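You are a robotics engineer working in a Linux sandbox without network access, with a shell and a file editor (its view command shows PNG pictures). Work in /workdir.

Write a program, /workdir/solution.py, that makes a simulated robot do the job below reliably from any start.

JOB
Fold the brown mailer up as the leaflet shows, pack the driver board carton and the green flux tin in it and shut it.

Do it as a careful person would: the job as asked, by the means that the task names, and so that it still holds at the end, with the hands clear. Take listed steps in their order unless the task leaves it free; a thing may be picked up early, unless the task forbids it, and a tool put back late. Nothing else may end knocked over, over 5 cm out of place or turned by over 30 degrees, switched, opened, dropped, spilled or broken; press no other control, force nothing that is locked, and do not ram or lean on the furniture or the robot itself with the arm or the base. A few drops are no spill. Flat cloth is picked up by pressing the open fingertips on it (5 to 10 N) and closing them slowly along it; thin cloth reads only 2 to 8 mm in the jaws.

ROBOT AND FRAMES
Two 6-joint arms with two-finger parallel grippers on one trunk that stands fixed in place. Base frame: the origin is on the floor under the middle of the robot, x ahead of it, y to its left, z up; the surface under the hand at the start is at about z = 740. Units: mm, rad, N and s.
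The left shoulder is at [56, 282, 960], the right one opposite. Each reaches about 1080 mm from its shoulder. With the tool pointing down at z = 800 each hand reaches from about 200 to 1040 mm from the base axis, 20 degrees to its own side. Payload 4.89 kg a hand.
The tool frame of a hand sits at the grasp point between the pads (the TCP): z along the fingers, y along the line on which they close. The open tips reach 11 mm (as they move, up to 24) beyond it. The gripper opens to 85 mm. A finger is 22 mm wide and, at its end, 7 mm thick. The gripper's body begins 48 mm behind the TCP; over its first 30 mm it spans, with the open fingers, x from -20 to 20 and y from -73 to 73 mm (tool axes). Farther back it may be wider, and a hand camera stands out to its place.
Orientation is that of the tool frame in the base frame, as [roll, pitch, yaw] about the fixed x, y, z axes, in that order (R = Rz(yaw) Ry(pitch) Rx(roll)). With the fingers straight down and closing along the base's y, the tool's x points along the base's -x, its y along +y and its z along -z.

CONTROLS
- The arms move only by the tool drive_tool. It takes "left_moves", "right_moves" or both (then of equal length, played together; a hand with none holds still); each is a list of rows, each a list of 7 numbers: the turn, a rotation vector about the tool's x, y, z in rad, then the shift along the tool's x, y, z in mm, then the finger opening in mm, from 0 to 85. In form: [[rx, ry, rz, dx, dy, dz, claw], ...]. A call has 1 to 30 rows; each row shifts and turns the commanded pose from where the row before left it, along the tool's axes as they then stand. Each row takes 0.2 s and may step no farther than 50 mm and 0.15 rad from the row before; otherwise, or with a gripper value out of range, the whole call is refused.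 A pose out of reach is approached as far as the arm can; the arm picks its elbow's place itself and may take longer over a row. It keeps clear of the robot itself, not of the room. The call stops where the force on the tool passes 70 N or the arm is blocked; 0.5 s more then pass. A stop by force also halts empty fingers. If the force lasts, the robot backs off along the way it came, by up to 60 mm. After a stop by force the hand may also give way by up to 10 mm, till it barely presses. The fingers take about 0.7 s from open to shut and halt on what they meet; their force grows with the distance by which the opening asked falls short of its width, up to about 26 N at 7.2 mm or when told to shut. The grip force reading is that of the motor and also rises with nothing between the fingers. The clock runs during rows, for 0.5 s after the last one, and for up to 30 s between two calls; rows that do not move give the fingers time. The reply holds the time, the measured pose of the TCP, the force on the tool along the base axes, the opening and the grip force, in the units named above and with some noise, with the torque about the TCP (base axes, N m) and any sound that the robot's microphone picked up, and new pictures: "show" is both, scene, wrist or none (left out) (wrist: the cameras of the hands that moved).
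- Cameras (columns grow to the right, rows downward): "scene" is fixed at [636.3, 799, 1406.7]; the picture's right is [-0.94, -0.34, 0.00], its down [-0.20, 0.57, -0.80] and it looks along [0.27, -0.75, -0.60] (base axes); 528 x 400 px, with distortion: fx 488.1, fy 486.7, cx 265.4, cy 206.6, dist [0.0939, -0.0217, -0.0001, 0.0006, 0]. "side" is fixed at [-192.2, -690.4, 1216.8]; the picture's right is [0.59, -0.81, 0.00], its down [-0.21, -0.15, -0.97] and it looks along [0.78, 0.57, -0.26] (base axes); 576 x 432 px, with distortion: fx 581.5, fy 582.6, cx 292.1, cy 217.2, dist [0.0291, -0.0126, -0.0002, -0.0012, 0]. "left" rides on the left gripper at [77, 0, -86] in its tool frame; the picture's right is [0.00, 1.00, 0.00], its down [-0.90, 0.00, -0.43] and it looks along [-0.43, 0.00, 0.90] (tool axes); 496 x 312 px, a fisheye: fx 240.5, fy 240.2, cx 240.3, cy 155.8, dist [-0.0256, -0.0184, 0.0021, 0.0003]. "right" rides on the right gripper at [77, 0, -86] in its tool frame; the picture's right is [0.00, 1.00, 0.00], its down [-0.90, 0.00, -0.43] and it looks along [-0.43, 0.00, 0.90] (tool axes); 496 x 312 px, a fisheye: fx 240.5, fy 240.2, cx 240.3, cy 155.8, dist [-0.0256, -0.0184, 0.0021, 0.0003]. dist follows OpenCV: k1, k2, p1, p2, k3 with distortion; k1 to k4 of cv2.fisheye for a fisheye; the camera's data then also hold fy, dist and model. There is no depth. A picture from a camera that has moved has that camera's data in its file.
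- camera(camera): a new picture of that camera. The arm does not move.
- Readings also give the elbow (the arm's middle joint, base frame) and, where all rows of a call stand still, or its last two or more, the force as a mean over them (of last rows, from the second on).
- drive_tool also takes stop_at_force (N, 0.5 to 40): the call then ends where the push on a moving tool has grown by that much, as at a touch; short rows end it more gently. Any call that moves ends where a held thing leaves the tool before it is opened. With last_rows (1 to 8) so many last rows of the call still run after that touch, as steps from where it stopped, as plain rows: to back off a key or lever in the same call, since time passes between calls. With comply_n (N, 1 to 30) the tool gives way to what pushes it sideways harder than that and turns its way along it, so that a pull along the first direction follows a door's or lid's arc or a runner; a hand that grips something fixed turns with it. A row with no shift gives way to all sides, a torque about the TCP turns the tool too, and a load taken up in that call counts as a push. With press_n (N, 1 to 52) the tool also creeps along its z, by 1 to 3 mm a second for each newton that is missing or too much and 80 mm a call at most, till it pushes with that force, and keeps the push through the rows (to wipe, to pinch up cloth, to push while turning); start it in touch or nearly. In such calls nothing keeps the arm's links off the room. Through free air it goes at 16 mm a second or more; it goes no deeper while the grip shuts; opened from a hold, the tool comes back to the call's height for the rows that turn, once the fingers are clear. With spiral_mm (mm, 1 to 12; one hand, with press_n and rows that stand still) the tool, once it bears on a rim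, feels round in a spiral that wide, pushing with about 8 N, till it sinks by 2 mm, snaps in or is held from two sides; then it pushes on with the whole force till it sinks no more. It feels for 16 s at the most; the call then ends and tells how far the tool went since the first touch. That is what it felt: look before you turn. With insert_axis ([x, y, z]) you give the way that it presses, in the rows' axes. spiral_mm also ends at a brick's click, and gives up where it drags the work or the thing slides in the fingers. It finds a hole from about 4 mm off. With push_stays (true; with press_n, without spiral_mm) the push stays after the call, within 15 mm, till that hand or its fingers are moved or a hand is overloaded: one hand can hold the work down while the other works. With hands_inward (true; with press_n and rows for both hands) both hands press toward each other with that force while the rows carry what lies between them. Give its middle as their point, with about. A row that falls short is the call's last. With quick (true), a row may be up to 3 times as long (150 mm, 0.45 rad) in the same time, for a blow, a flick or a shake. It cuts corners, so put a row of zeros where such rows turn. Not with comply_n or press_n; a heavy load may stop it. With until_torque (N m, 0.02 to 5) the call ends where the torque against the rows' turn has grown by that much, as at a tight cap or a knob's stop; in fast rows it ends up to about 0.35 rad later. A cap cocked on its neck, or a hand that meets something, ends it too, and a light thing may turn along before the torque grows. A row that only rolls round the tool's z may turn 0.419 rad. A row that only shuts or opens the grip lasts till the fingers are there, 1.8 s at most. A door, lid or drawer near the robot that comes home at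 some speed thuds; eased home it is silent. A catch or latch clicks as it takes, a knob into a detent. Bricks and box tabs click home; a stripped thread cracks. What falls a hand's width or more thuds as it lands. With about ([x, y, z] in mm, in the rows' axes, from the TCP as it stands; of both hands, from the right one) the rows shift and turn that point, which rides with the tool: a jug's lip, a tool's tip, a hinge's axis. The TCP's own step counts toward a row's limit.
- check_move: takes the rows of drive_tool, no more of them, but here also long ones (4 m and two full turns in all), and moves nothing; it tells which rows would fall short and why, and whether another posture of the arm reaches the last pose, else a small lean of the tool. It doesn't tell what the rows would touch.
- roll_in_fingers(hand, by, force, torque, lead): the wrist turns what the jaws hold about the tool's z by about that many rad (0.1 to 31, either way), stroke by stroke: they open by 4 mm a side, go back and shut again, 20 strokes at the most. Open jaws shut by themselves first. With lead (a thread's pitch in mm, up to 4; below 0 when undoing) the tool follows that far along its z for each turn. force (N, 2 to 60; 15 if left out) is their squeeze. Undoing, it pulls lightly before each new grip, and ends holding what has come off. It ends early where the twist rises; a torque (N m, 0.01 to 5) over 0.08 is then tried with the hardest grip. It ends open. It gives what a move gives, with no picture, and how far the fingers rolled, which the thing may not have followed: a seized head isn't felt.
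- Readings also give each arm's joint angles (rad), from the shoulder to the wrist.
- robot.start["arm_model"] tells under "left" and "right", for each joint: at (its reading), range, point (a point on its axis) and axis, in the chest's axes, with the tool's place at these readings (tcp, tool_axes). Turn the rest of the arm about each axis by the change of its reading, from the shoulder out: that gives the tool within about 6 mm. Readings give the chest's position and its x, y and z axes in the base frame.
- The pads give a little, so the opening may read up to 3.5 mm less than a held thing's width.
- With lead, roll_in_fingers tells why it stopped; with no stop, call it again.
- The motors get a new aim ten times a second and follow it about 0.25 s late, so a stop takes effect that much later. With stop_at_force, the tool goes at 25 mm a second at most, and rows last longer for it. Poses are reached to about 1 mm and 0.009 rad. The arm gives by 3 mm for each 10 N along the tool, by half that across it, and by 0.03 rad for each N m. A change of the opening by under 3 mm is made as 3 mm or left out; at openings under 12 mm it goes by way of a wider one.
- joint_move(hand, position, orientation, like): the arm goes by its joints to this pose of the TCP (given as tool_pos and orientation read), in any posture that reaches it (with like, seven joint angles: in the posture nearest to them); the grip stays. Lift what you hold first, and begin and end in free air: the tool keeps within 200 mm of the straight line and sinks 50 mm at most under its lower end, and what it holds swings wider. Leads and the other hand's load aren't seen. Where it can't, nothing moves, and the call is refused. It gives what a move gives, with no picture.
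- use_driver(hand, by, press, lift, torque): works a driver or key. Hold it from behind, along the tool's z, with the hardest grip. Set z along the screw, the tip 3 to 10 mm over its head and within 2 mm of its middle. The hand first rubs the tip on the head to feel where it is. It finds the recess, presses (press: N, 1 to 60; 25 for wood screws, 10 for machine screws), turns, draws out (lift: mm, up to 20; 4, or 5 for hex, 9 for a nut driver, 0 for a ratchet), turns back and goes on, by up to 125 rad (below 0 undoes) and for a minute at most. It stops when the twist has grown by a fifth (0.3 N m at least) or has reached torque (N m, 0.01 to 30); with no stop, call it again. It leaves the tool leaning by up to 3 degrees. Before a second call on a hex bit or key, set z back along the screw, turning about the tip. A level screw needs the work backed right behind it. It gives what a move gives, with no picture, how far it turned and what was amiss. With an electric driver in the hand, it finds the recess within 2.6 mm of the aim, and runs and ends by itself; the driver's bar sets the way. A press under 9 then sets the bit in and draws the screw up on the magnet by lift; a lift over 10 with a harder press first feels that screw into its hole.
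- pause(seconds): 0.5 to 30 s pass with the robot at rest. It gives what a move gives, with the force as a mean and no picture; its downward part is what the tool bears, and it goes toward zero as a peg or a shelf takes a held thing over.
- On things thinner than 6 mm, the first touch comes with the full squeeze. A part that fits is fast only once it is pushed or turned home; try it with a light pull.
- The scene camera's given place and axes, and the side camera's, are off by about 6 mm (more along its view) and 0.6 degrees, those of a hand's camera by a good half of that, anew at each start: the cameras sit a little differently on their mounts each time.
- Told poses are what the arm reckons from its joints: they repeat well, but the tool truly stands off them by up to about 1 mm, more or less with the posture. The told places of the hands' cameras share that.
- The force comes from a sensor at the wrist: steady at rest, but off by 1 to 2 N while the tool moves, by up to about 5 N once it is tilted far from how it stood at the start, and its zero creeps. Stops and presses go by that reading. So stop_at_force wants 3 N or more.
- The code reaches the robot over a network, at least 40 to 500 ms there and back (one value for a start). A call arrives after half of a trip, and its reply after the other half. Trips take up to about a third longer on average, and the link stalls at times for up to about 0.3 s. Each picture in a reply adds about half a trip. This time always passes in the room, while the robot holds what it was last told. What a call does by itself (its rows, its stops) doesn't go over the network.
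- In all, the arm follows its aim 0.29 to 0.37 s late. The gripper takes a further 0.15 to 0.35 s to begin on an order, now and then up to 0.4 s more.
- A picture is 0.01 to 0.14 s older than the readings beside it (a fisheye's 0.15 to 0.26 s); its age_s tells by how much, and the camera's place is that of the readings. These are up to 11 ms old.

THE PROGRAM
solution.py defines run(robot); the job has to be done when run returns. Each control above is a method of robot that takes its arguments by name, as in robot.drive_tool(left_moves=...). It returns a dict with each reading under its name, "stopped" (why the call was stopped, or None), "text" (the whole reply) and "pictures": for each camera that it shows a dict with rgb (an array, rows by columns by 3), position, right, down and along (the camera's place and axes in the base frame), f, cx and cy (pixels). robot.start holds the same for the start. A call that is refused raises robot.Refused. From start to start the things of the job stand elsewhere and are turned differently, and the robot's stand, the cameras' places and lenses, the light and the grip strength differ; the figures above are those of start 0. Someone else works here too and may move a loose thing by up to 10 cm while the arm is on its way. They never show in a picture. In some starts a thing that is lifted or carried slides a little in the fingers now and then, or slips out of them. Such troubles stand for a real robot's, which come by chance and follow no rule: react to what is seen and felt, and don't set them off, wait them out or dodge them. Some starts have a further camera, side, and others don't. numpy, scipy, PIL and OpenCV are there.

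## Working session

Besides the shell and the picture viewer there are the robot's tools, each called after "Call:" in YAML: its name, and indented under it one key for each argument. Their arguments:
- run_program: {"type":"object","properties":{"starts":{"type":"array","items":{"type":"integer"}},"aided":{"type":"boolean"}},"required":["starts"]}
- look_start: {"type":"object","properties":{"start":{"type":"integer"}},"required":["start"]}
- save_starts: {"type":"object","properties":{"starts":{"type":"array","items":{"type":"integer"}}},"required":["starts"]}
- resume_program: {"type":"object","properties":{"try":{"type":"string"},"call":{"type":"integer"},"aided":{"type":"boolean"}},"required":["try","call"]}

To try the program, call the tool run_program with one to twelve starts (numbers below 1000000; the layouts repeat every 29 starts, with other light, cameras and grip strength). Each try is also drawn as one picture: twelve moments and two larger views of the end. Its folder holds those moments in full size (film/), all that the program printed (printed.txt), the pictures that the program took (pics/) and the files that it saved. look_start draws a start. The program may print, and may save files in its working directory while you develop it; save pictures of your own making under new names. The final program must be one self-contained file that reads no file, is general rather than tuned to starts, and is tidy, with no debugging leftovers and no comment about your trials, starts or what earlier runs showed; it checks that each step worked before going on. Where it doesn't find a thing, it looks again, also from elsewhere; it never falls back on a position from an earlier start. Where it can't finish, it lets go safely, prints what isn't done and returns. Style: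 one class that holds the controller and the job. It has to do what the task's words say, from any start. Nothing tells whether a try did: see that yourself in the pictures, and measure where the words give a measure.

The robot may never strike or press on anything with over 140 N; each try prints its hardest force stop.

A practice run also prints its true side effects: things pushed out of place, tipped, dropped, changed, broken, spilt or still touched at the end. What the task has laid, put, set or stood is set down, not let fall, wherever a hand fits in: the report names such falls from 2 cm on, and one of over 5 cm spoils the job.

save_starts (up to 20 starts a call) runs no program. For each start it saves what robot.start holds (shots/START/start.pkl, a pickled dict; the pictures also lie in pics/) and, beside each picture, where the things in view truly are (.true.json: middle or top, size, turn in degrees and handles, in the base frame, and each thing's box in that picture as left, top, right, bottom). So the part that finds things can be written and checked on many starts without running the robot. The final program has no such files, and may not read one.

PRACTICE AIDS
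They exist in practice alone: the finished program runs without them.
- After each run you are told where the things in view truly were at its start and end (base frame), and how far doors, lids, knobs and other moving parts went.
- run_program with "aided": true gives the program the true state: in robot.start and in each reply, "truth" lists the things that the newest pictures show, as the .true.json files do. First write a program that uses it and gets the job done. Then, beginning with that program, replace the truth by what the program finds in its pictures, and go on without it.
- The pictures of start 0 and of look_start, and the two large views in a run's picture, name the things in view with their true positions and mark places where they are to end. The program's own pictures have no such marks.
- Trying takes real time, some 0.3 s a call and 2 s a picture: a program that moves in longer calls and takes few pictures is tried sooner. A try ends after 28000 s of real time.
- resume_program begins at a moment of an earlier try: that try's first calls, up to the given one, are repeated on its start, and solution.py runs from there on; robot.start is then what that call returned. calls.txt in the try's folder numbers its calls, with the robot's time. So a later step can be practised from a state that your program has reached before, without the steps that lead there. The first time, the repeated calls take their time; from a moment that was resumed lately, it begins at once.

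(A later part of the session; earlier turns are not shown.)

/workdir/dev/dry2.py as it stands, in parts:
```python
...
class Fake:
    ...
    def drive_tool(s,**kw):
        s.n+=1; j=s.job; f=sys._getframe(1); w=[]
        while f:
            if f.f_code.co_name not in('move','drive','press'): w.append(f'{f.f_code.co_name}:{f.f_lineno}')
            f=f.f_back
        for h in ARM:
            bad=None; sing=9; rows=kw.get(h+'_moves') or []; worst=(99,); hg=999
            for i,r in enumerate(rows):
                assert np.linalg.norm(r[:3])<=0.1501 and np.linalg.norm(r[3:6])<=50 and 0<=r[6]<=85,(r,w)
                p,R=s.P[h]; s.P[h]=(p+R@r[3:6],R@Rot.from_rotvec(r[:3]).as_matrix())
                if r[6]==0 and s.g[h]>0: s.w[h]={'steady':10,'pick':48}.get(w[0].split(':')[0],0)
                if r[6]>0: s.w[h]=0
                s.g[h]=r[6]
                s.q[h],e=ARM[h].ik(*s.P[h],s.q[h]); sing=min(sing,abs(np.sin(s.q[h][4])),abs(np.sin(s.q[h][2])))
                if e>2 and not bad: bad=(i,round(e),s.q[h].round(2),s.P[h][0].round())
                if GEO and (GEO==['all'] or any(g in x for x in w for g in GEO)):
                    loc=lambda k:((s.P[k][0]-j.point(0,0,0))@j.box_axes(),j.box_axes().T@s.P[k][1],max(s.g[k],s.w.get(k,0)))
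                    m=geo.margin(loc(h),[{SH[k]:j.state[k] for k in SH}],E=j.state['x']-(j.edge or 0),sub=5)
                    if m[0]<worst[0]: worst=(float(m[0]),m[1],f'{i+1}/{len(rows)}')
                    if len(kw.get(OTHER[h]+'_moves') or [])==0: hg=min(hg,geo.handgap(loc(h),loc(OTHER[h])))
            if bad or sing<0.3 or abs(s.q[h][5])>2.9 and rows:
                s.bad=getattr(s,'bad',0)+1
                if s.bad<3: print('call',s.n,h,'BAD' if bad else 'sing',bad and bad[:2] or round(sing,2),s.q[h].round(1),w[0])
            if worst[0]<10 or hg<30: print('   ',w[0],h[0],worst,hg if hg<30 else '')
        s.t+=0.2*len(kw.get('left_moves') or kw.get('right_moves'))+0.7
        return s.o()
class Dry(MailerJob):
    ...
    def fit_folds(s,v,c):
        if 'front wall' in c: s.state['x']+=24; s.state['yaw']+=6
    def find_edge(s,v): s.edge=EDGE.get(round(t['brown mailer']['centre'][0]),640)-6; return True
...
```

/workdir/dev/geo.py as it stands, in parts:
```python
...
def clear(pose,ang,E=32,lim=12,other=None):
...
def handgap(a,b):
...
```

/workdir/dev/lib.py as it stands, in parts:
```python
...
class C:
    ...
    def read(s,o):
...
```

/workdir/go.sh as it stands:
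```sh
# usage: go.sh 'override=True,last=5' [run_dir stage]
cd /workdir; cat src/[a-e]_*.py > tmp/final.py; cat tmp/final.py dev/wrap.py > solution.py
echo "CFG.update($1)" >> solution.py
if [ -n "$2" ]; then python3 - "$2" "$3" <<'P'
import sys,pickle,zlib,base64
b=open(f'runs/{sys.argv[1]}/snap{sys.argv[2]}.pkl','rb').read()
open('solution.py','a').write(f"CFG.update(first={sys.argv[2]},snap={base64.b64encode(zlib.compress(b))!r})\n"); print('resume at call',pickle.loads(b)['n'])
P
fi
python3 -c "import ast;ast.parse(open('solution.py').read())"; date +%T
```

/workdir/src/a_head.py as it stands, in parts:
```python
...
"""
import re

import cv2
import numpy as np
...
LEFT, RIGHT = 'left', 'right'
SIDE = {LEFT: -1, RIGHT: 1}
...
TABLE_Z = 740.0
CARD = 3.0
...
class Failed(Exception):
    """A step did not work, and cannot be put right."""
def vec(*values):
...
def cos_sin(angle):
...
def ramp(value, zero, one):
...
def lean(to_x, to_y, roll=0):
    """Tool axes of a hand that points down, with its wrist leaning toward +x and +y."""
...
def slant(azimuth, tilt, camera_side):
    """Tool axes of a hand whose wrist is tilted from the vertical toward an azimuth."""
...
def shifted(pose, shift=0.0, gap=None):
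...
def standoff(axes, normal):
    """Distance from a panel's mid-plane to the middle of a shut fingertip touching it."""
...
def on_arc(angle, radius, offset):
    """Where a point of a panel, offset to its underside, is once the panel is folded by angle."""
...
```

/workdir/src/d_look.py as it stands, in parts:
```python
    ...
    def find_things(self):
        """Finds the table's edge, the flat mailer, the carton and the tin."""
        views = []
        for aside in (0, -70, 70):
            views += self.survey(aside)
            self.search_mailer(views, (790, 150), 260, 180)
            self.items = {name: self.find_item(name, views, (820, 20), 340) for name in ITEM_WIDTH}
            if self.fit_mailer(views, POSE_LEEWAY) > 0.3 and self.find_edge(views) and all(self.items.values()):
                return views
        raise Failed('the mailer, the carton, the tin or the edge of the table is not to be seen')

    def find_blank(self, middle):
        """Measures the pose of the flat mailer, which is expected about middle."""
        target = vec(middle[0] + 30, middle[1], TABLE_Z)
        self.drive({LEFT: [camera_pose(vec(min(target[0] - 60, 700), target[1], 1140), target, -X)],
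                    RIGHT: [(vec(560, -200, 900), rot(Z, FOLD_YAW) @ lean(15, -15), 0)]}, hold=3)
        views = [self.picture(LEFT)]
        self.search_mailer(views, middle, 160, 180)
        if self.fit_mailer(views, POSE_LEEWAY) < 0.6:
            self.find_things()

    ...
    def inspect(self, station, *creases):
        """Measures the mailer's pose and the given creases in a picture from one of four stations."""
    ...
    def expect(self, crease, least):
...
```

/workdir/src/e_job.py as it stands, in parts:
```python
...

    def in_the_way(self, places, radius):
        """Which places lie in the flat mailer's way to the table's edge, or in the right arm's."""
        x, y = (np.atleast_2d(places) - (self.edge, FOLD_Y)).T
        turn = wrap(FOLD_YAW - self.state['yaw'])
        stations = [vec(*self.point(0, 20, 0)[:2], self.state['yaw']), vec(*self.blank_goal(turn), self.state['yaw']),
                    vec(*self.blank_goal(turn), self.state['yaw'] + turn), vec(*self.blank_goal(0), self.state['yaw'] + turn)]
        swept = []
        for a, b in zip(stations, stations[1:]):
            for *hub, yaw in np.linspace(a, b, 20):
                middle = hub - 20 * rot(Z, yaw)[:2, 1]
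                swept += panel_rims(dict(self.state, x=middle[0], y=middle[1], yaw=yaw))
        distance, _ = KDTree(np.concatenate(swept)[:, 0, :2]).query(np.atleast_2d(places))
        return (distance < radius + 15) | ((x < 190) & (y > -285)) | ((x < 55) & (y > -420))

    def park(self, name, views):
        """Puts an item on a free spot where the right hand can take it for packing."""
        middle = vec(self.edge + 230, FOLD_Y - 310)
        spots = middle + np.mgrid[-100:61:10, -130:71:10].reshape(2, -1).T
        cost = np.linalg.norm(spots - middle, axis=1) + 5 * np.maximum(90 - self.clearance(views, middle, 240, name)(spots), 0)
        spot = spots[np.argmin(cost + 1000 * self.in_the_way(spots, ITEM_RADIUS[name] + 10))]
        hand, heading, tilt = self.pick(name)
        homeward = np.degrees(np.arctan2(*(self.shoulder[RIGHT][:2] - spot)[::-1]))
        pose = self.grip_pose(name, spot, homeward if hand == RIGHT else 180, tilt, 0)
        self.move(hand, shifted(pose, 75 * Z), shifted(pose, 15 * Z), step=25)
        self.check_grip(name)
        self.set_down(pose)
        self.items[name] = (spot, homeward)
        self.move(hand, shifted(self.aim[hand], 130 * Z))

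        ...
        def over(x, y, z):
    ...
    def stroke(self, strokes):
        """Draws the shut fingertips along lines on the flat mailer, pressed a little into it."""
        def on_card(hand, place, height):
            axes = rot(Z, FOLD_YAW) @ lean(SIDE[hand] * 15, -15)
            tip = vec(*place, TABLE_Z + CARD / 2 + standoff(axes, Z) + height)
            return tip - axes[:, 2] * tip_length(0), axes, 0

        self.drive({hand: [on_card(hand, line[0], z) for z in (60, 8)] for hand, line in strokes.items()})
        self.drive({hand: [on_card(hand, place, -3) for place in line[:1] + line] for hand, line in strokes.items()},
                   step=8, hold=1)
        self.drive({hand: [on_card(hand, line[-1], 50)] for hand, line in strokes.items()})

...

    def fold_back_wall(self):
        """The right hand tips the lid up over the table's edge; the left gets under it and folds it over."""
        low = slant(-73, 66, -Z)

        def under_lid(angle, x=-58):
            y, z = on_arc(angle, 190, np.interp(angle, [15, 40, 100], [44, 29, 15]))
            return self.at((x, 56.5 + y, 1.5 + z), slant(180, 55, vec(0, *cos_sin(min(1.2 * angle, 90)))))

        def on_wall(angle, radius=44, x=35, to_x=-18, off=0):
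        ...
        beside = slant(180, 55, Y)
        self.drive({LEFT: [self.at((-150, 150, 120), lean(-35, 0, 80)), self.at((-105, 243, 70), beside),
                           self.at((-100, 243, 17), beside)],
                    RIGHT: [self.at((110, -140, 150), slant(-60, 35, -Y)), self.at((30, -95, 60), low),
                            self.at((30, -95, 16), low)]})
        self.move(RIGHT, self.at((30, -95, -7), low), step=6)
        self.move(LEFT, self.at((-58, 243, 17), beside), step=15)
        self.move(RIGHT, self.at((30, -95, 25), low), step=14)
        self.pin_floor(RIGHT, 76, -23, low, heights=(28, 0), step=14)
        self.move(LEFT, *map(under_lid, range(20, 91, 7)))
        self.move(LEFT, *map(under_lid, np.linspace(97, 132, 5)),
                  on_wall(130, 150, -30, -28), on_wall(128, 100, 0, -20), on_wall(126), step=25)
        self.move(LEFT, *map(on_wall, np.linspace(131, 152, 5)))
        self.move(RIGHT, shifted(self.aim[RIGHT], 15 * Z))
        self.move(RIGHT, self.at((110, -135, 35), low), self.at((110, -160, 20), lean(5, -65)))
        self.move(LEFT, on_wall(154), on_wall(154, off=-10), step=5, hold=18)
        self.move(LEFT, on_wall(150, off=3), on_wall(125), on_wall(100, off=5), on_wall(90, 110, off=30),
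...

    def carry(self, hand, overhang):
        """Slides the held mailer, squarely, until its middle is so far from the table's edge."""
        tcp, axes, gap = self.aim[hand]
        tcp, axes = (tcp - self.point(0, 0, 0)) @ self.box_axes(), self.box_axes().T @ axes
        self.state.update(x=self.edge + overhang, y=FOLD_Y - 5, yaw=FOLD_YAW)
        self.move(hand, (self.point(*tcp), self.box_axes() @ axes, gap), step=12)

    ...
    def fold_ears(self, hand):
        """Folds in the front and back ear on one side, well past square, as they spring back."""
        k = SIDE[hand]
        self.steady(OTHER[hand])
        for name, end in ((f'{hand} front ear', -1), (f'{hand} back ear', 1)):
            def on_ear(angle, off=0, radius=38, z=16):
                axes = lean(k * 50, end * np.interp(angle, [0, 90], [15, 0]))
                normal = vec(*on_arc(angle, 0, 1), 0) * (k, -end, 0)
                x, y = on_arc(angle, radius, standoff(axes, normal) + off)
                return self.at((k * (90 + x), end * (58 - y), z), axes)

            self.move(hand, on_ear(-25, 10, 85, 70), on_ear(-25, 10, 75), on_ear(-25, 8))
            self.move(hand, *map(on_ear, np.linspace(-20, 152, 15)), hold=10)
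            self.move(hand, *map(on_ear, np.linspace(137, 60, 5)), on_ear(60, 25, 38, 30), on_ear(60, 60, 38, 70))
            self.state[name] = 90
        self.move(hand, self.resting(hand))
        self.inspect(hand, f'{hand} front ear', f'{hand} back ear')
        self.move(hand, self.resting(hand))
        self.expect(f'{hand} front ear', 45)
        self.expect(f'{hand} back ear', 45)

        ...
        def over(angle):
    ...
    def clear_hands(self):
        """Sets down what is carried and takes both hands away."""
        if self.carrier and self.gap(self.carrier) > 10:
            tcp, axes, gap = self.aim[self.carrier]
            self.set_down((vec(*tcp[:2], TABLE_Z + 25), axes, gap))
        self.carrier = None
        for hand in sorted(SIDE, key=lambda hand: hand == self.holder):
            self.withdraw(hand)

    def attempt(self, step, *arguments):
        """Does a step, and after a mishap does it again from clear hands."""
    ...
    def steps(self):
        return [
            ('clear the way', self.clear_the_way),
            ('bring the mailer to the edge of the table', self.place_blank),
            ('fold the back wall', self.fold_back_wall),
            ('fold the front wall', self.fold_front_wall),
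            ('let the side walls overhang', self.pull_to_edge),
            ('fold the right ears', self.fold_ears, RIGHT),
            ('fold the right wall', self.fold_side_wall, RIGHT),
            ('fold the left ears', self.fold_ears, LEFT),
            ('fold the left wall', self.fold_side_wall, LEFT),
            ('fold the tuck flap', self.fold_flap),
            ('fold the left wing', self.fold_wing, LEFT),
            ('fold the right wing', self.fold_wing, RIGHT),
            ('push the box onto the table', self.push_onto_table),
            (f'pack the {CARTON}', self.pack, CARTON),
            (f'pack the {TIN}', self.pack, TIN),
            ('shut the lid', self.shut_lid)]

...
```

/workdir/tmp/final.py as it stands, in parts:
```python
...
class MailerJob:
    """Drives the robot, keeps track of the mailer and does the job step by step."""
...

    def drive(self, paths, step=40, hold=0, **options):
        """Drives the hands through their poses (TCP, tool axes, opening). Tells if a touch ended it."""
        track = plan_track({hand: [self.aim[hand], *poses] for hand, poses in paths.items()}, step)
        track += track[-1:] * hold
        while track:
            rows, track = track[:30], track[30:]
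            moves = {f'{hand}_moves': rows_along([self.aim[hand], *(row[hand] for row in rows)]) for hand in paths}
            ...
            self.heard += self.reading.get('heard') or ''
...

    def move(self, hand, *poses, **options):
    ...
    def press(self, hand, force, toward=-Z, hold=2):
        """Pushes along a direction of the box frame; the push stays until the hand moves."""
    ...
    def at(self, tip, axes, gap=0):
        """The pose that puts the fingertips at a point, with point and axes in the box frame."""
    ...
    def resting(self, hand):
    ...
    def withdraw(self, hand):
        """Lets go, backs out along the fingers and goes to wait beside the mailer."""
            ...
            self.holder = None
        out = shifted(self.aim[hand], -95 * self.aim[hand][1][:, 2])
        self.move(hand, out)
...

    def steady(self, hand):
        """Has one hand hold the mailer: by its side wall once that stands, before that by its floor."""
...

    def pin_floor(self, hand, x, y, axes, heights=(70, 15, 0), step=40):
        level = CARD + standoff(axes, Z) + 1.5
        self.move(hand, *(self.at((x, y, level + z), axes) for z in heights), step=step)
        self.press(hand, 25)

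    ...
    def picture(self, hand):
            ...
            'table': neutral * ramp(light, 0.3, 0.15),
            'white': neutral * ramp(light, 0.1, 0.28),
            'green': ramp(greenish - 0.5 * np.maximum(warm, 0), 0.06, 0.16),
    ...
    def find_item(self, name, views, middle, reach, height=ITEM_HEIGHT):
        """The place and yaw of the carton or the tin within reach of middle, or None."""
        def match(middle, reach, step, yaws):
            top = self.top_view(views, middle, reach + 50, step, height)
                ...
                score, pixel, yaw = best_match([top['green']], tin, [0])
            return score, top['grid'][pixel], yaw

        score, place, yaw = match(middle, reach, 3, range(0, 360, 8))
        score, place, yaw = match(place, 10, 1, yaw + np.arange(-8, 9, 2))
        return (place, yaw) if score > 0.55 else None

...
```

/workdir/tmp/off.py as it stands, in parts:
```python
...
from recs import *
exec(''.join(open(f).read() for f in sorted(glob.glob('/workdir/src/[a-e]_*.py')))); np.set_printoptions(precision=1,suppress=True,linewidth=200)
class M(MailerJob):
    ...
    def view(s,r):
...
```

View /workdir/tmp/m.png

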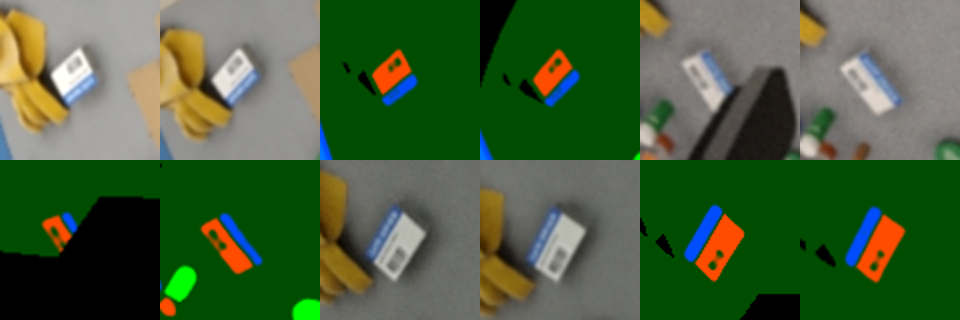

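```bash
cd /workdir && cat > tmp/rep.py <<'E'
A,B,C,D,J=['/workdir/src/'+f for f in('a_head.py','b_move.py','c_see.py','d_look.py','e_job.py')]
def rep(f,a,b):
    s=open(f).read(); assert s.count(a)==1,(f,a,s.count(a)); open(f,'w').write(s.replace(a,b))
def cut(f,a,b,new):
    """replace from the start of a up to the start of b"""
    s=open(f).read(); assert s.count(a)==1,(f,a,s.count(a)); i=s.index(a); j=s.index(b,i+1) if b else len(s); open(f,'w').write(s[:i]+new+s[j:])
E
python3 - <<'E'
import sys; sys.path.insert(0,'tmp')
from rep import *
rep(C,'def match(middle, reach, step, yaws):','def match(views, middle, reach, step, yaws):')
rep(C,"return score, top['grid'][pixel], yaw\n","return score, top['grid'][pixel], yaw, views\n")
cut(C,'        score, place, yaw = match(middle, reach, 3','        return (place','''        by_hand = [[view for view in views if view['hand'] == hand] for hand in SIDE]
        _, place, yaw, views = max((match(group, middle, reach, 3, range(0, 360, 8)) for group in by_hand if group),
                                   key=lambda result: result[0])
        score, place, yaw, _ = match(views, place, 10, 1, yaw + np.arange(-8, 9, 2))
''')
rep(C,"'white': neutral * ramp(light, 0.1, 0.28),","'white': neutral * np.maximum(ramp(light, 0.1, 0.28), ramp(colour[..., 2], 5.45, 5.52)),")
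rep(C,'score > 0.55','score > 0.5')
rep(D,'POSE_LEEWAY) < 0.6:\n            self.find_things()','POSE_LEEWAY) < 0.4:\n            self.find_things()')
rep(D,'POSE_LEEWAY) > 0.3 and','POSE_LEEWAY) > 0.25 and')
cut(B,'        out = shifted(self.aim[hand], -95','    def steady','''        if self.aim[hand][0][2] < TABLE_Z + 230:
            self.move(hand, shifted(self.aim[hand], -60 * self.aim[hand][1][:, 2] + 25 * Z))
        rise = max(0, TABLE_Z + 130 - self.aim[hand][0][2])
        self.move(hand, shifted(self.aim[hand], rise * Z), self.resting(hand))

''')
rep(B,'def pin_floor(self, hand, x, y, axes, heights=(70, 15, 0), step=40):','def pin(self, hand, x, y, axes, force=30, heights=(70, 15, 0), step=40):\n        """Presses the mailer onto the table with the shut fingertips."""')
rep(B,'self.press(hand, 25)','self.press(hand, force)')
rep(B,'self.pin_floor(','self.pin(')
rep(J,"def in_the_way(self, places, radius):","def in_the_way(self, places, radius, margin=0):")
rep(J,"return (distance < radius + 15) | ((x < 190) & (y > -285)) | ((x < 55) & (y > -420))","return (distance < radius + 15 + margin) | ((x < 190 + margin) & (y > -285 - margin)) | ((x < 55) & (y > -420))")
rep(J,"ITEM_RADIUS[name] + 10))]","ITEM_RADIUS[name], 15))]")
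cut(J,"        self.drive({hand: [on_card(hand, line[0], z) for z in (60, 8)]","        self.drive({hand: [on_card(hand, line[-1], 50)]",'''        self.drive({hand: [on_card(hand, line[0], z) for z in (60, 8)] for hand, line in strokes.items()}, hold=2)
        unloaded = {hand: self.force(hand)[2] for hand in strokes}
        self.drive({hand: [on_card(hand, line[0], -5)] for hand, line in strokes.items()}, step=5, hold=2)
        height = {hand: -5 + 0.3 * (self.force(hand)[2] - unloaded[hand] - 10) for hand in strokes}
        self.drive({hand: [on_card(hand, place, height[hand]) for place in line] for hand, line in strokes.items()},
                   step=8, hold=1)
''')
rep(J,"pressed a little into it.","pressed on with about 10 N.")
rep(B,"    def drive(",'''    def force(self, hand):
        return vec(*self.reading[f'{hand}_ft_force'])

    def drive(''')
cut(J,"    def fold_back_wall(self):","    def carry(",'''    def on_back_wall(self, angle, radius=44, x=35, to_x=-18, off=0):
        axes = lean(to_x, np.interp(angle, [90, 125, 160], [30, 14, 0]), 90)
        y, z = on_arc(angle, radius, standoff(axes, vec(0, *on_arc(angle, 0, 1))) + off)
        return self.at((x, 56.5 + y, 1.5 + z), axes)

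    def round_the_lid(self):
        """The left hand's way from the back of the upright wall to above the mailer."""
        return [self.on_back_wall(90, off=18), self.on_back_wall(90, 110, off=45),
                self.at((-130, 155, 230), lean(-30, 10, 70)), self.at((-130, 70, 300), lean(-20, 0, 40))]

    def raise_back_wall(self):
        """The right hand tips the lid up over the table's edge; the left gets under it and folds it over."""
        def under_lid(angle):
            y, z = on_arc(angle, 190, np.interp(angle, [15, 40, 100], [44, 29, 15]))
            return self.at((-58, 56.5 + y, 1.5 + z), slant(180, 55, vec(0, *cos_sin(min(1.2 * angle, 90)))))

        beside, low, on_wall = slant(180, 55, Y), slant(-73, 66, -Z), self.on_back_wall
        self.drive({LEFT: [self.at((-150, 150, 120), lean(-35, 0, 80)), self.at((-105, 243, 70), beside),
                           self.at((-100, 243, 17), beside)],
                    RIGHT: [self.at((110, -120, 150), slant(-60, 35, -Y)), self.at((30, -95, 60), low),
                            self.at((30, -95, 16), low)]})
        self.move(RIGHT, self.at((30, -95, -7), low), step=6)
        self.move(LEFT, self.at((-58, 243, 17), beside), step=15)
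        self.move(RIGHT, self.at((30, -95, 25), low), step=14)
        self.pin(RIGHT, 76, -23, low, heights=(28, 0), step=14)
        self.move(LEFT, *map(under_lid, range(20, 91, 7)))
        self.move(LEFT, *map(under_lid, np.linspace(97, 132, 5)),
                  on_wall(130, 150, -30, -28), on_wall(128, 100, 0, -20), on_wall(126), step=25)
        self.move(LEFT, *map(on_wall, np.linspace(131, 150, 5)), hold=5)
        self.move(LEFT, on_wall(125), on_wall(100, off=5), *self.round_the_lid())
        self.move(RIGHT, shifted(self.aim[RIGHT], 35 * Z))
        self.move(RIGHT, self.at((150, -70, 90), lean(35, -35)), self.resting(RIGHT))
        self.state['back wall'] = 78
        self.inspect('above', 'back wall')
        self.expect('back wall', 60)

    def crease_back_wall(self):
        """Presses the back wall nearly flat, so that it springs back to square."""
        on_wall = self.on_back_wall
        self.pin(RIGHT, 152, -20, lean(45, -4), 35)
        self.move(LEFT, *self.round_the_lid()[::-1])
        self.move(LEFT, *map(on_wall, np.linspace(95, 154, 9)), step=15)
        self.move(LEFT, on_wall(154, off=-11), step=4, hold=18)
        self.move(LEFT, on_wall(150, off=3), on_wall(125), on_wall(100, off=5), *self.round_the_lid())
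        self.withdraw(RIGHT)
        self.state.update({'back wall': 89, 'left back ear': -20, 'right back ear': -20})
        self.inspect('above', 'back wall')
        self.expect('back wall', 84)

    def fold_front_wall(self):
        """The right hand comes up under the overhanging wall while the left holds the floor down."""
        def on_wall(angle, off=0):
            axes = lean(np.interp(angle, [60, 150], [8, 25]), np.interp(angle, [0, 60, 150], [-65, -58, -5]))
            normal = vec(0, *on_arc(angle, 0, 1)) * (1, -1, 1)
            y, z = on_arc(angle, 42, standoff(axes, normal) + off + np.interp(angle, [0, 30], [8, 0]))
            return self.at((55, -56.5 - y, 1.5 + z), axes)

        first = 0 if self.state['front wall'] < 55 else 60
        if first == 0 and self.state['x'] - self.edge > 65:
            raise Failed('the front wall does not overhang the table')
        axes, low = lean(-12, -23), lean(30, -55)
        below = [self.at((120, -135, 50), low), self.at((100, -135, -22), low), on_wall(0, 4)]
        self.drive({LEFT: [self.at((-80, -50, 190), axes)], RIGHT: [on_wall(first, 30)] if first else below})
        self.pin(LEFT, -65, 31, axes, 35)
        self.move(RIGHT, *map(on_wall, np.linspace(first + 5, 154, 18)))
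        self.move(RIGHT, on_wall(154, -11), step=4, hold=18)
        self.move(RIGHT, on_wall(150, 3), on_wall(125), on_wall(100, 3), on_wall(85, 20),
                  self.at((90, -110, 85), lean(25, -40)), self.resting(RIGHT))
        self.move(LEFT, self.at((-68, 5, 80), axes), self.at((-80, -40, 190), axes))
        self.state.update({'front wall': 89, 'left front ear': -20, 'right front ear': -20})
        self.inspect('above', 'front wall')
        self.expect('front wall', 84)

''')
rep(J,"on_ear(-25, 10, 85, 70), on_ear(-25, 10, 75), on_ear(-25, 8))","on_ear(-40, 10, 85, 70), on_ear(-40, 10, 75), on_ear(-40, 8))")
rep(J,"np.linspace(-20, 152, 15)","np.linspace(-30, 152, 16)")
rep(J,"            ('fold the back wall', self.fold_back_wall),\n","            ('raise the back wall', self.raise_back_wall),\n            ('crease the back wall', self.crease_back_wall),\n")
rep(J,"            self.withdraw(hand)\n\n    def attempt","            with suppress(Failed, self.robot.Refused):\n                self.withdraw(hand)\n\n    def attempt")
rep(A,"import re\n","import re\nfrom contextlib import suppress\n")
s=open('dev/dry2.py').read()
s=s.replace("                if e>2 and not bad:","                wr=s.P[h][0]-242*s.P[h][1][:,2]\n                if np.hypot(*wr[:2])<275 and not bad: bad=('trunk',wr.round())\n                if e>2 and not bad:")
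s=s.replace("s.state['x']+=24; s.state['yaw']+=6","pass")
open('dev/dry2.py','w').write(s)
E
./go.sh 'override=True'; python3 dev/dry2.py 28 | cut -c1-150
cat > tmp/g3.py <<'E'
import sys; sys.path.insert(0,'/workdir/dev')
import geo
exec(open('/workdir/tmp/final.py').read())
j=MailerJob.__new__(MailerJob); j.state=dict(x=0,y=0,yaw=0); loc=lambda p:(p[0]-Z*740,p[1],p[2])
def pin(x,y,R): return loc(j.at((x,y,CARD+standoff(R,Z)-3),R))
P=pin(152,-20,lean(45,-4))
for a in (100,130,145,156,162): print('back',a,geo.clear(P,dict(bw=a,rbe=-45*(a>150)),E=49,lim=14),'|',geo.handgap(P,loc(j.on_back_wall(a))))
P=pin(-65,31,lean(-12,-23))
for a in (60,80,100,120,140,156):
    axes = lean(np.interp(a, [60, 150], [8, 25]), np.interp(a, [0, 60, 150], [-65, -58, -5])); n=vec(0,*on_arc(a,0,1))*(1,-1,1); y,z=on_arc(a,42,standoff(axes,n)); Q=loc(j.at((55,-56.5-y,1.5+z),axes))
    print('front',a,geo.clear(P,dict(bw=90,fw=a),E=49,lim=12),'|',geo.clear(Q,dict(bw=90,fw=a),E=49,lim=12),'|',geo.handgap(P,Q))
E
python3 tmp/g3.py; python3 dev/dry2.py 3 round_the crease_back raise_back fold_front withdraw fold_ears| grep -v pad/ | cut -c1-100
```

```text
14:42:25
back 100 pad-/riw:-1 pad-/rwt:-1 pad-/TABLE:1 pad-/row:3 | 131
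back 130 pad-/riw:-1 pad-/rwt:-1 pad-/TABLE:1 pad-/row:3 | 107
back 145 pad-/riw:-1 pad-/rwt:-1 pad-/TABLE:1 pad-/row:3 | 95
back 156 pad-/riw:-1 pad-/rwt:-1 pad-/TABLE:1 pad-/row:3 | 87
back 162 pad-/riw:-1 pad-/rwt:-1 pad-/TABLE:1 pad-/row:3 | 84
front 60 pad+/base:-1 pad+/TABLE:1 cam/lfe:9 cam/fw:10 | pad+/fw:-0 | 85
front 80 pad+/base:-1 pad+/TABLE:1 cam/lfe:10 cam/fw:11 | pad-/fw:0 | 85
front 100 pad+/base:-1 pad+/TABLE:1 | pad-/fw:-0 | 80
front 120 pad+/base:-1 pad+/TABLE:1 | pad-/fw:-0 | 70
front 140 pad+/base:-1 pad+/TABLE:1 link+/fw:7 link+/lfe:8 | pad-/fw:0 | 67
front 156 pad+/base:-1 pad+/TABLE:1 link+/fw:8 link+/lfe:8 | pad-/fw:0 | 66Traceback (most recent call last):
  File "/workdir/dev/dry2.py", line 67, in <module>
    j.run(); print(N,'dry',r.n,'calls',round(r.t),'s',j.ch)
    ~~~~~^^
  File "final", line 1105, in run
  File "final", line 1075, in attempt
  File "final", line 819, in place_blank
  File "final", line 798, in slide_blank
  File "/workdir/dev/dry2.py", line 53, in stroke
    super().stroke(st); turn=wrap(-90-s.state['yaw']); hub=s.point(0,20,0)[:2]; d=s.blank_goal(turn)-hub
    ~~~~~~~~~~~~~~^^^^
  File "final", line 810, in stroke
  File "final", line 261, in force
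KeyError: 'left_ft_force'
Traceback (most recent call last):
  File "/workdir/dev/dry2.py", line 67, in <module>
    j.run(); print(N,'dry',r.n,'calls',round(r.t),'s',j.ch)
    ~~~~~^^
  File "final", line 1105, in run
  File "final", line 1075, in attempt
  File "final", line 819, in place_blank
  File "final", line 798, in slide_blank
  File "/workdir/dev/dry2.py", line 53, in stroke
    super().stroke(st); turn=wrap(-90-s.state['yaw']); hub=s.point(0,20,0)[:2]; d=s.blank_goal(turn)-hub
    ~~~~~~~~~~~~~~^^^^
  File "final", line 810, in stroke
  File "final", line 261, in force
KeyError: 'left_ft_force'
```

```bash
cd /workdir && wc -l src/*.py dev/*.py && cat src/a_head.py
```

```text
   230 src/a_head.py
   113 src/b_move.py
   196 src/c_see.py
    71 src/d_look.py
   504 src/e_job.py
    34 dev/dry.py
    67 dev/dry2.py
    34 dev/e1.py
     4 dev/e2.py
     7 dev/e3.py
     7 dev/e4.py
    38 dev/e5.py
    19 dev/e6.py
   112 dev/geo.py
    26 dev/kin.py
   243 dev/lib.py
   243 dev/lib_030.py
    91 dev/wrap.py
  2039 total
"""Folds the brown mailer up, packs the carton and the tin in it and shuts it.

Lengths are in mm and angles in degrees. The box frame has its origin under the
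middle of the mailer's floor, x to the mailer's right, y toward the lid, z up.
The mailer is folded at the table's front edge, where a finger gets under it.
"""
import re
from contextlib import suppress

import cv2
import numpy as np
from scipy.spatial import KDTree
from scipy.spatial.transform import Rotation

LEFT, RIGHT = 'left', 'right'
SIDE = {LEFT: -1, RIGHT: 1}
OTHER = {LEFT: RIGHT, RIGHT: LEFT}
X, Y, Z = np.eye(3)
TABLE_Z = 740.0
CARD = 3.0
ITEM_HEIGHT = 17.0
CARTON, TIN = 'driver board carton', 'green flux tin'
ITEM_WIDTH = {CARTON: 48.0, TIN: 51.0}
ITEM_RADIUS = {CARTON: 46.0, TIN: 26.0}
ITEM_SPOT = {CARTON: -36.0, TIN: 36.0}
OPEN = 85.0
REACH = 916.0
FOLD_Y, FOLD_YAW = 190.0, -90.0
PACK_LEAN, PACK_TILT = 22.0, 14.0
POSE_LEEWAY = {'x': 30, 'y': 30, 'yaw': 10}
CAMERA_AT = np.array([77.0, 0.0, -86.0])
FINGERTIP = np.array([[i * x, j * y, z] for x, y, z in ((11, 7.5, 0), (10, 13, -6))
                      for i in (-1, 1) for j in (-1, 1)])


class Failed(Exception):
    """A step did not work, and cannot be put right."""


def vec(*values):
    return np.array(values, float)


def unit(v):
    return np.asarray(v, float) / np.linalg.norm(v)


def cos_sin(angle):
    return np.cos(np.radians(angle)), np.sin(np.radians(angle))


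def wrap(angle, period=360):
    return (angle + period / 2) % period - period / 2


def ramp(value, zero, one):
    return np.clip((value - zero) / (one - zero), 0, 1)


def rot(axis, angle):
    return cv2.Rodrigues(unit(axis) * np.radians(angle))[0]


def pointing(along, camera_side):
    """Tool axes with the fingers along a direction and the camera to one side."""
    z = unit(along)
    x = unit(camera_side - z * (camera_side @ z))
    return np.column_stack([x, np.cross(z, x), z])


def lean(to_x, to_y, roll=0):
    """Tool axes of a hand that points down, with its wrist leaning toward +x and +y."""
    return rot((-to_y, to_x, 1e-9), np.hypot(to_x, to_y)) @ pointing(-Z, rot(Z, roll) @ -Y)


def slant(azimuth, tilt, camera_side):
    """Tool axes of a hand whose wrist is tilted from the vertical toward an azimuth."""
    c, s = cos_sin(tilt)
    return pointing(-vec(*cos_sin(azimuth), 0) * s - Z * c, camera_side)


def camera_pose(place, target, camera_side):
    """The pose of an open hand whose camera, at place, looks at target past the fingers."""
    axes = pointing(np.subtract(target, place), camera_side) @ rot(Y, 13)
    return place - axes @ CAMERA_AT, axes, OPEN


def shifted(pose, shift=0.0, gap=None):
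    return pose[0] + shift, pose[1], pose[2] if gap is None else gap


def turn_between(a, b):
    return Rotation.from_matrix(a[1].T @ b[1]).as_rotvec()


def between(a, b, share):
    return a[0] + share * (b[0] - a[0]), a[1] @ cv2.Rodrigues(share * turn_between(a, b))[0], b[2]


def plan_track(paths, step):
    """Cuts the hands' paths, which are played together, into rows of at most step."""
    track, start = [], {hand: poses[0] for hand, poses in paths.items()}
    for i in range(1, max(map(len, paths.values()))):
        goal = {hand: poses[min(i, len(poses) - 1)] for hand, poses in paths.items()}
        count = 1 + int(0.999 * max(max(np.linalg.norm(goal[hand][0] - start[hand][0]) / step,
                                        np.linalg.norm(turn_between(start[hand], goal[hand])) / 0.13)
                                    for hand in paths))
        track += [{hand: between(start[hand], goal[hand], (j + 1) / count) for hand in paths} for j in range(count)]
        start = goal
    return track


def rows_along(poses):
    return [np.r_[turn_between(a, b), (b[0] - a[0]) @ a[1], b[2]].tolist() for a, b in zip(poses, poses[1:])]


def tip_length(gap):
    """How far the fingertips reach beyond the TCP."""
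    return np.sqrt(57.5 ** 2 - (gap / 2 - 5.7) ** 2) - 33.0


def standoff(axes, normal):
    """Distance from a panel's mid-plane to the middle of a shut fingertip touching it."""
    return np.max(-FINGERTIP @ axes.T @ normal) + CARD / 2


def on_arc(angle, radius, offset):
    """Where a point of a panel, offset to its underside, is once the panel is folded by angle."""
    c, s = cos_sin(angle)
    return radius * c + offset * s, radius * s - offset * c


def rectangle(x0, x1, y0, y1):
    return np.array([[x0, y0], [x1, y0], [x1, y1], [x0, y1]], float)


def mailer_panels():
    """For each panel of the flat mailer: parent, point on its crease, crease axis, outline."""
    ear = np.array([[90, 60], [142.5, 60], [142.5, 96], [118, 111.5], [90, 111.5]], float)
    curve = np.column_stack(cos_sin(np.linspace(-90, 0, 7)))
    wing = np.vstack([vec(82, 176) + (48.5, 55.5) * curve, [[130.5, 202], [82, 218]]])
    flap = np.vstack([[[78, 224]], vec(58, 255.5) + 20 * curve[::-1] * [1, -1]])
    inner = np.array([[158.1, -54], [215, -51], [215, 51], [158.1, 54]])
    panels = {
        'floor': (None, None, None, rectangle(-93, 93, -56.5, 56.5)),
        'front wall': ('floor', vec(0, -56.5, 0), -X, rectangle(-90, 90, -114.5, -56.5)),
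        'back wall': ('floor', vec(0, 56.5, 0), X, rectangle(-90, 90, 56.5, 114.5)),
        'lid': ('back wall', vec(0, 114.5, 0), X, rectangle(-82, 82, 114.5, 224)),
        'flap': ('lid', vec(0, 224, 0), X, np.vstack([flap, flap[::-1] * [-1, 1]])),
    }
    for side, k in SIDE.items():
        for name, parent, x, outline in (
                ('front ear', 'front wall', 90, ear * [1, -1]),
                ('back ear', 'back wall', 90, ear),
                ('wing', 'lid', 82, wing),
                ('outer wall', 'floor', 93, rectangle(93, 151.2, -57.5, 57.5)),
                ('wall top', f'{side} outer wall', 151.2, rectangle(151.2, 158.1, -56, 56)),
                ('inner wall', f'{side} wall top', 158.1, inner)):
            panels[f'{side} {name}'] = (parent, vec(k * x, 0, 0), -k * Y, outline * [k, 1])
    return panels


def rim_points(outline):
    """Evenly spread points of an outline, each with a neighbour along it and one above it."""
    points = []
    for a, b in zip(outline, np.roll(outline, -1, axis=0)):
        a, b = vec(*a, 0), vec(*b, 0)
        for t in np.linspace(0, 1, int(np.linalg.norm(b - a) / 6) + 1, endpoint=False):
            point = a + t * (b - a)
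            points.append([point, point + unit(b - a), point + Z * CARD / 2])
    return np.array(points)


PANELS = mailer_panels()
RIMS = {name: rim_points(panel[3]) for name, panel in PANELS.items()}


def panel_rims(state):
    """The rim points of all panels in the base frame, for a pose and crease angles."""
    frames = {'floor': (rot(Z, state['yaw']), vec(state['x'], state['y'], TABLE_Z + CARD / 2))}
    for name, (parent, crease, axis, _) in PANELS.items():
        if parent:
            axes, origin = frames[parent]
            fold = rot(axis, state[name])
            frames[name] = (axes @ fold, origin + axes @ (crease - fold @ crease))
    return [RIMS[name] @ axes.T + origin for name, (axes, origin) in frames.items()]


def project(view, points, state):
    """Fisheye pixels of base-frame points, with the state's correction of the camera mount."""
    mount = vec(*(state[view['hand'], i] for i in range(6)))
    local = ((points - view['position']) @ view['axes'] - mount[:3]) @ cv2.Rodrigues(np.radians(mount[3:]))[0]
    radius = np.hypot(local[..., 0], local[..., 1]) + 1e-9
    theta = np.arctan2(radius, local[..., 2])
    scale = theta * np.polyval([*view['dist'][::-1], 1], theta ** 2) / radius
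    return local[..., :2] * scale[..., None] * (view['f'], view['fy']) + (view['cx'], view['cy'])


def sample(image, pixels):
    return cv2.remap(image, pixels.astype(np.float32), None, cv2.INTER_LINEAR)


def fill(image, pixels):
    cv2.fillPoly(image, [np.round(pixels * 16).astype(np.int32)], 1, shift=4)


def hand_blocks(gap):
    """Corners, in the tool frame, of blocks that enclose a hand and its wrist."""
    tip, half = tip_length(gap), gap / 2
    spans = [((-25, 25), (-45, 45), (-95, -44)), ((-55, 100), (-42, 42), (-330, -75))]
    for k in (-1, 1):
        spans += [((-14, 14), (k * (half - 3), k * (half + 17)), (tip - 40, tip + 3)),
                  ((-21, 21), (k * (half - 3), k * (half + 30)), (tip - 50, tip - 33)),
                  ((-22, 22), (k * 8, k * 76), (-85, tip - 50))]
    return [np.array([[x, y, z] for x in xs for y in ys for z in zs]) for xs, ys, zs in spans]


def best_match(maps, template, yaws):
    """Score, pixel and yaw at which template(x, y), turned by yaw, fits a stack of maps best."""
    best = (-np.inf, None, None)
    for yaw in yaws:
        weights = np.array(template(yaw), np.float32)
        scores = sum(cv2.filter2D(m, -1, w, borderType=cv2.BORDER_CONSTANT) for m, w in zip(maps, weights))
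        pixel = np.unravel_index(np.argmax(scores), scores.shape)
        score = scores[pixel] / np.maximum(weights, 0).sum()
        if score > best[0]:
            best = (score, pixel, yaw)
    return best
```

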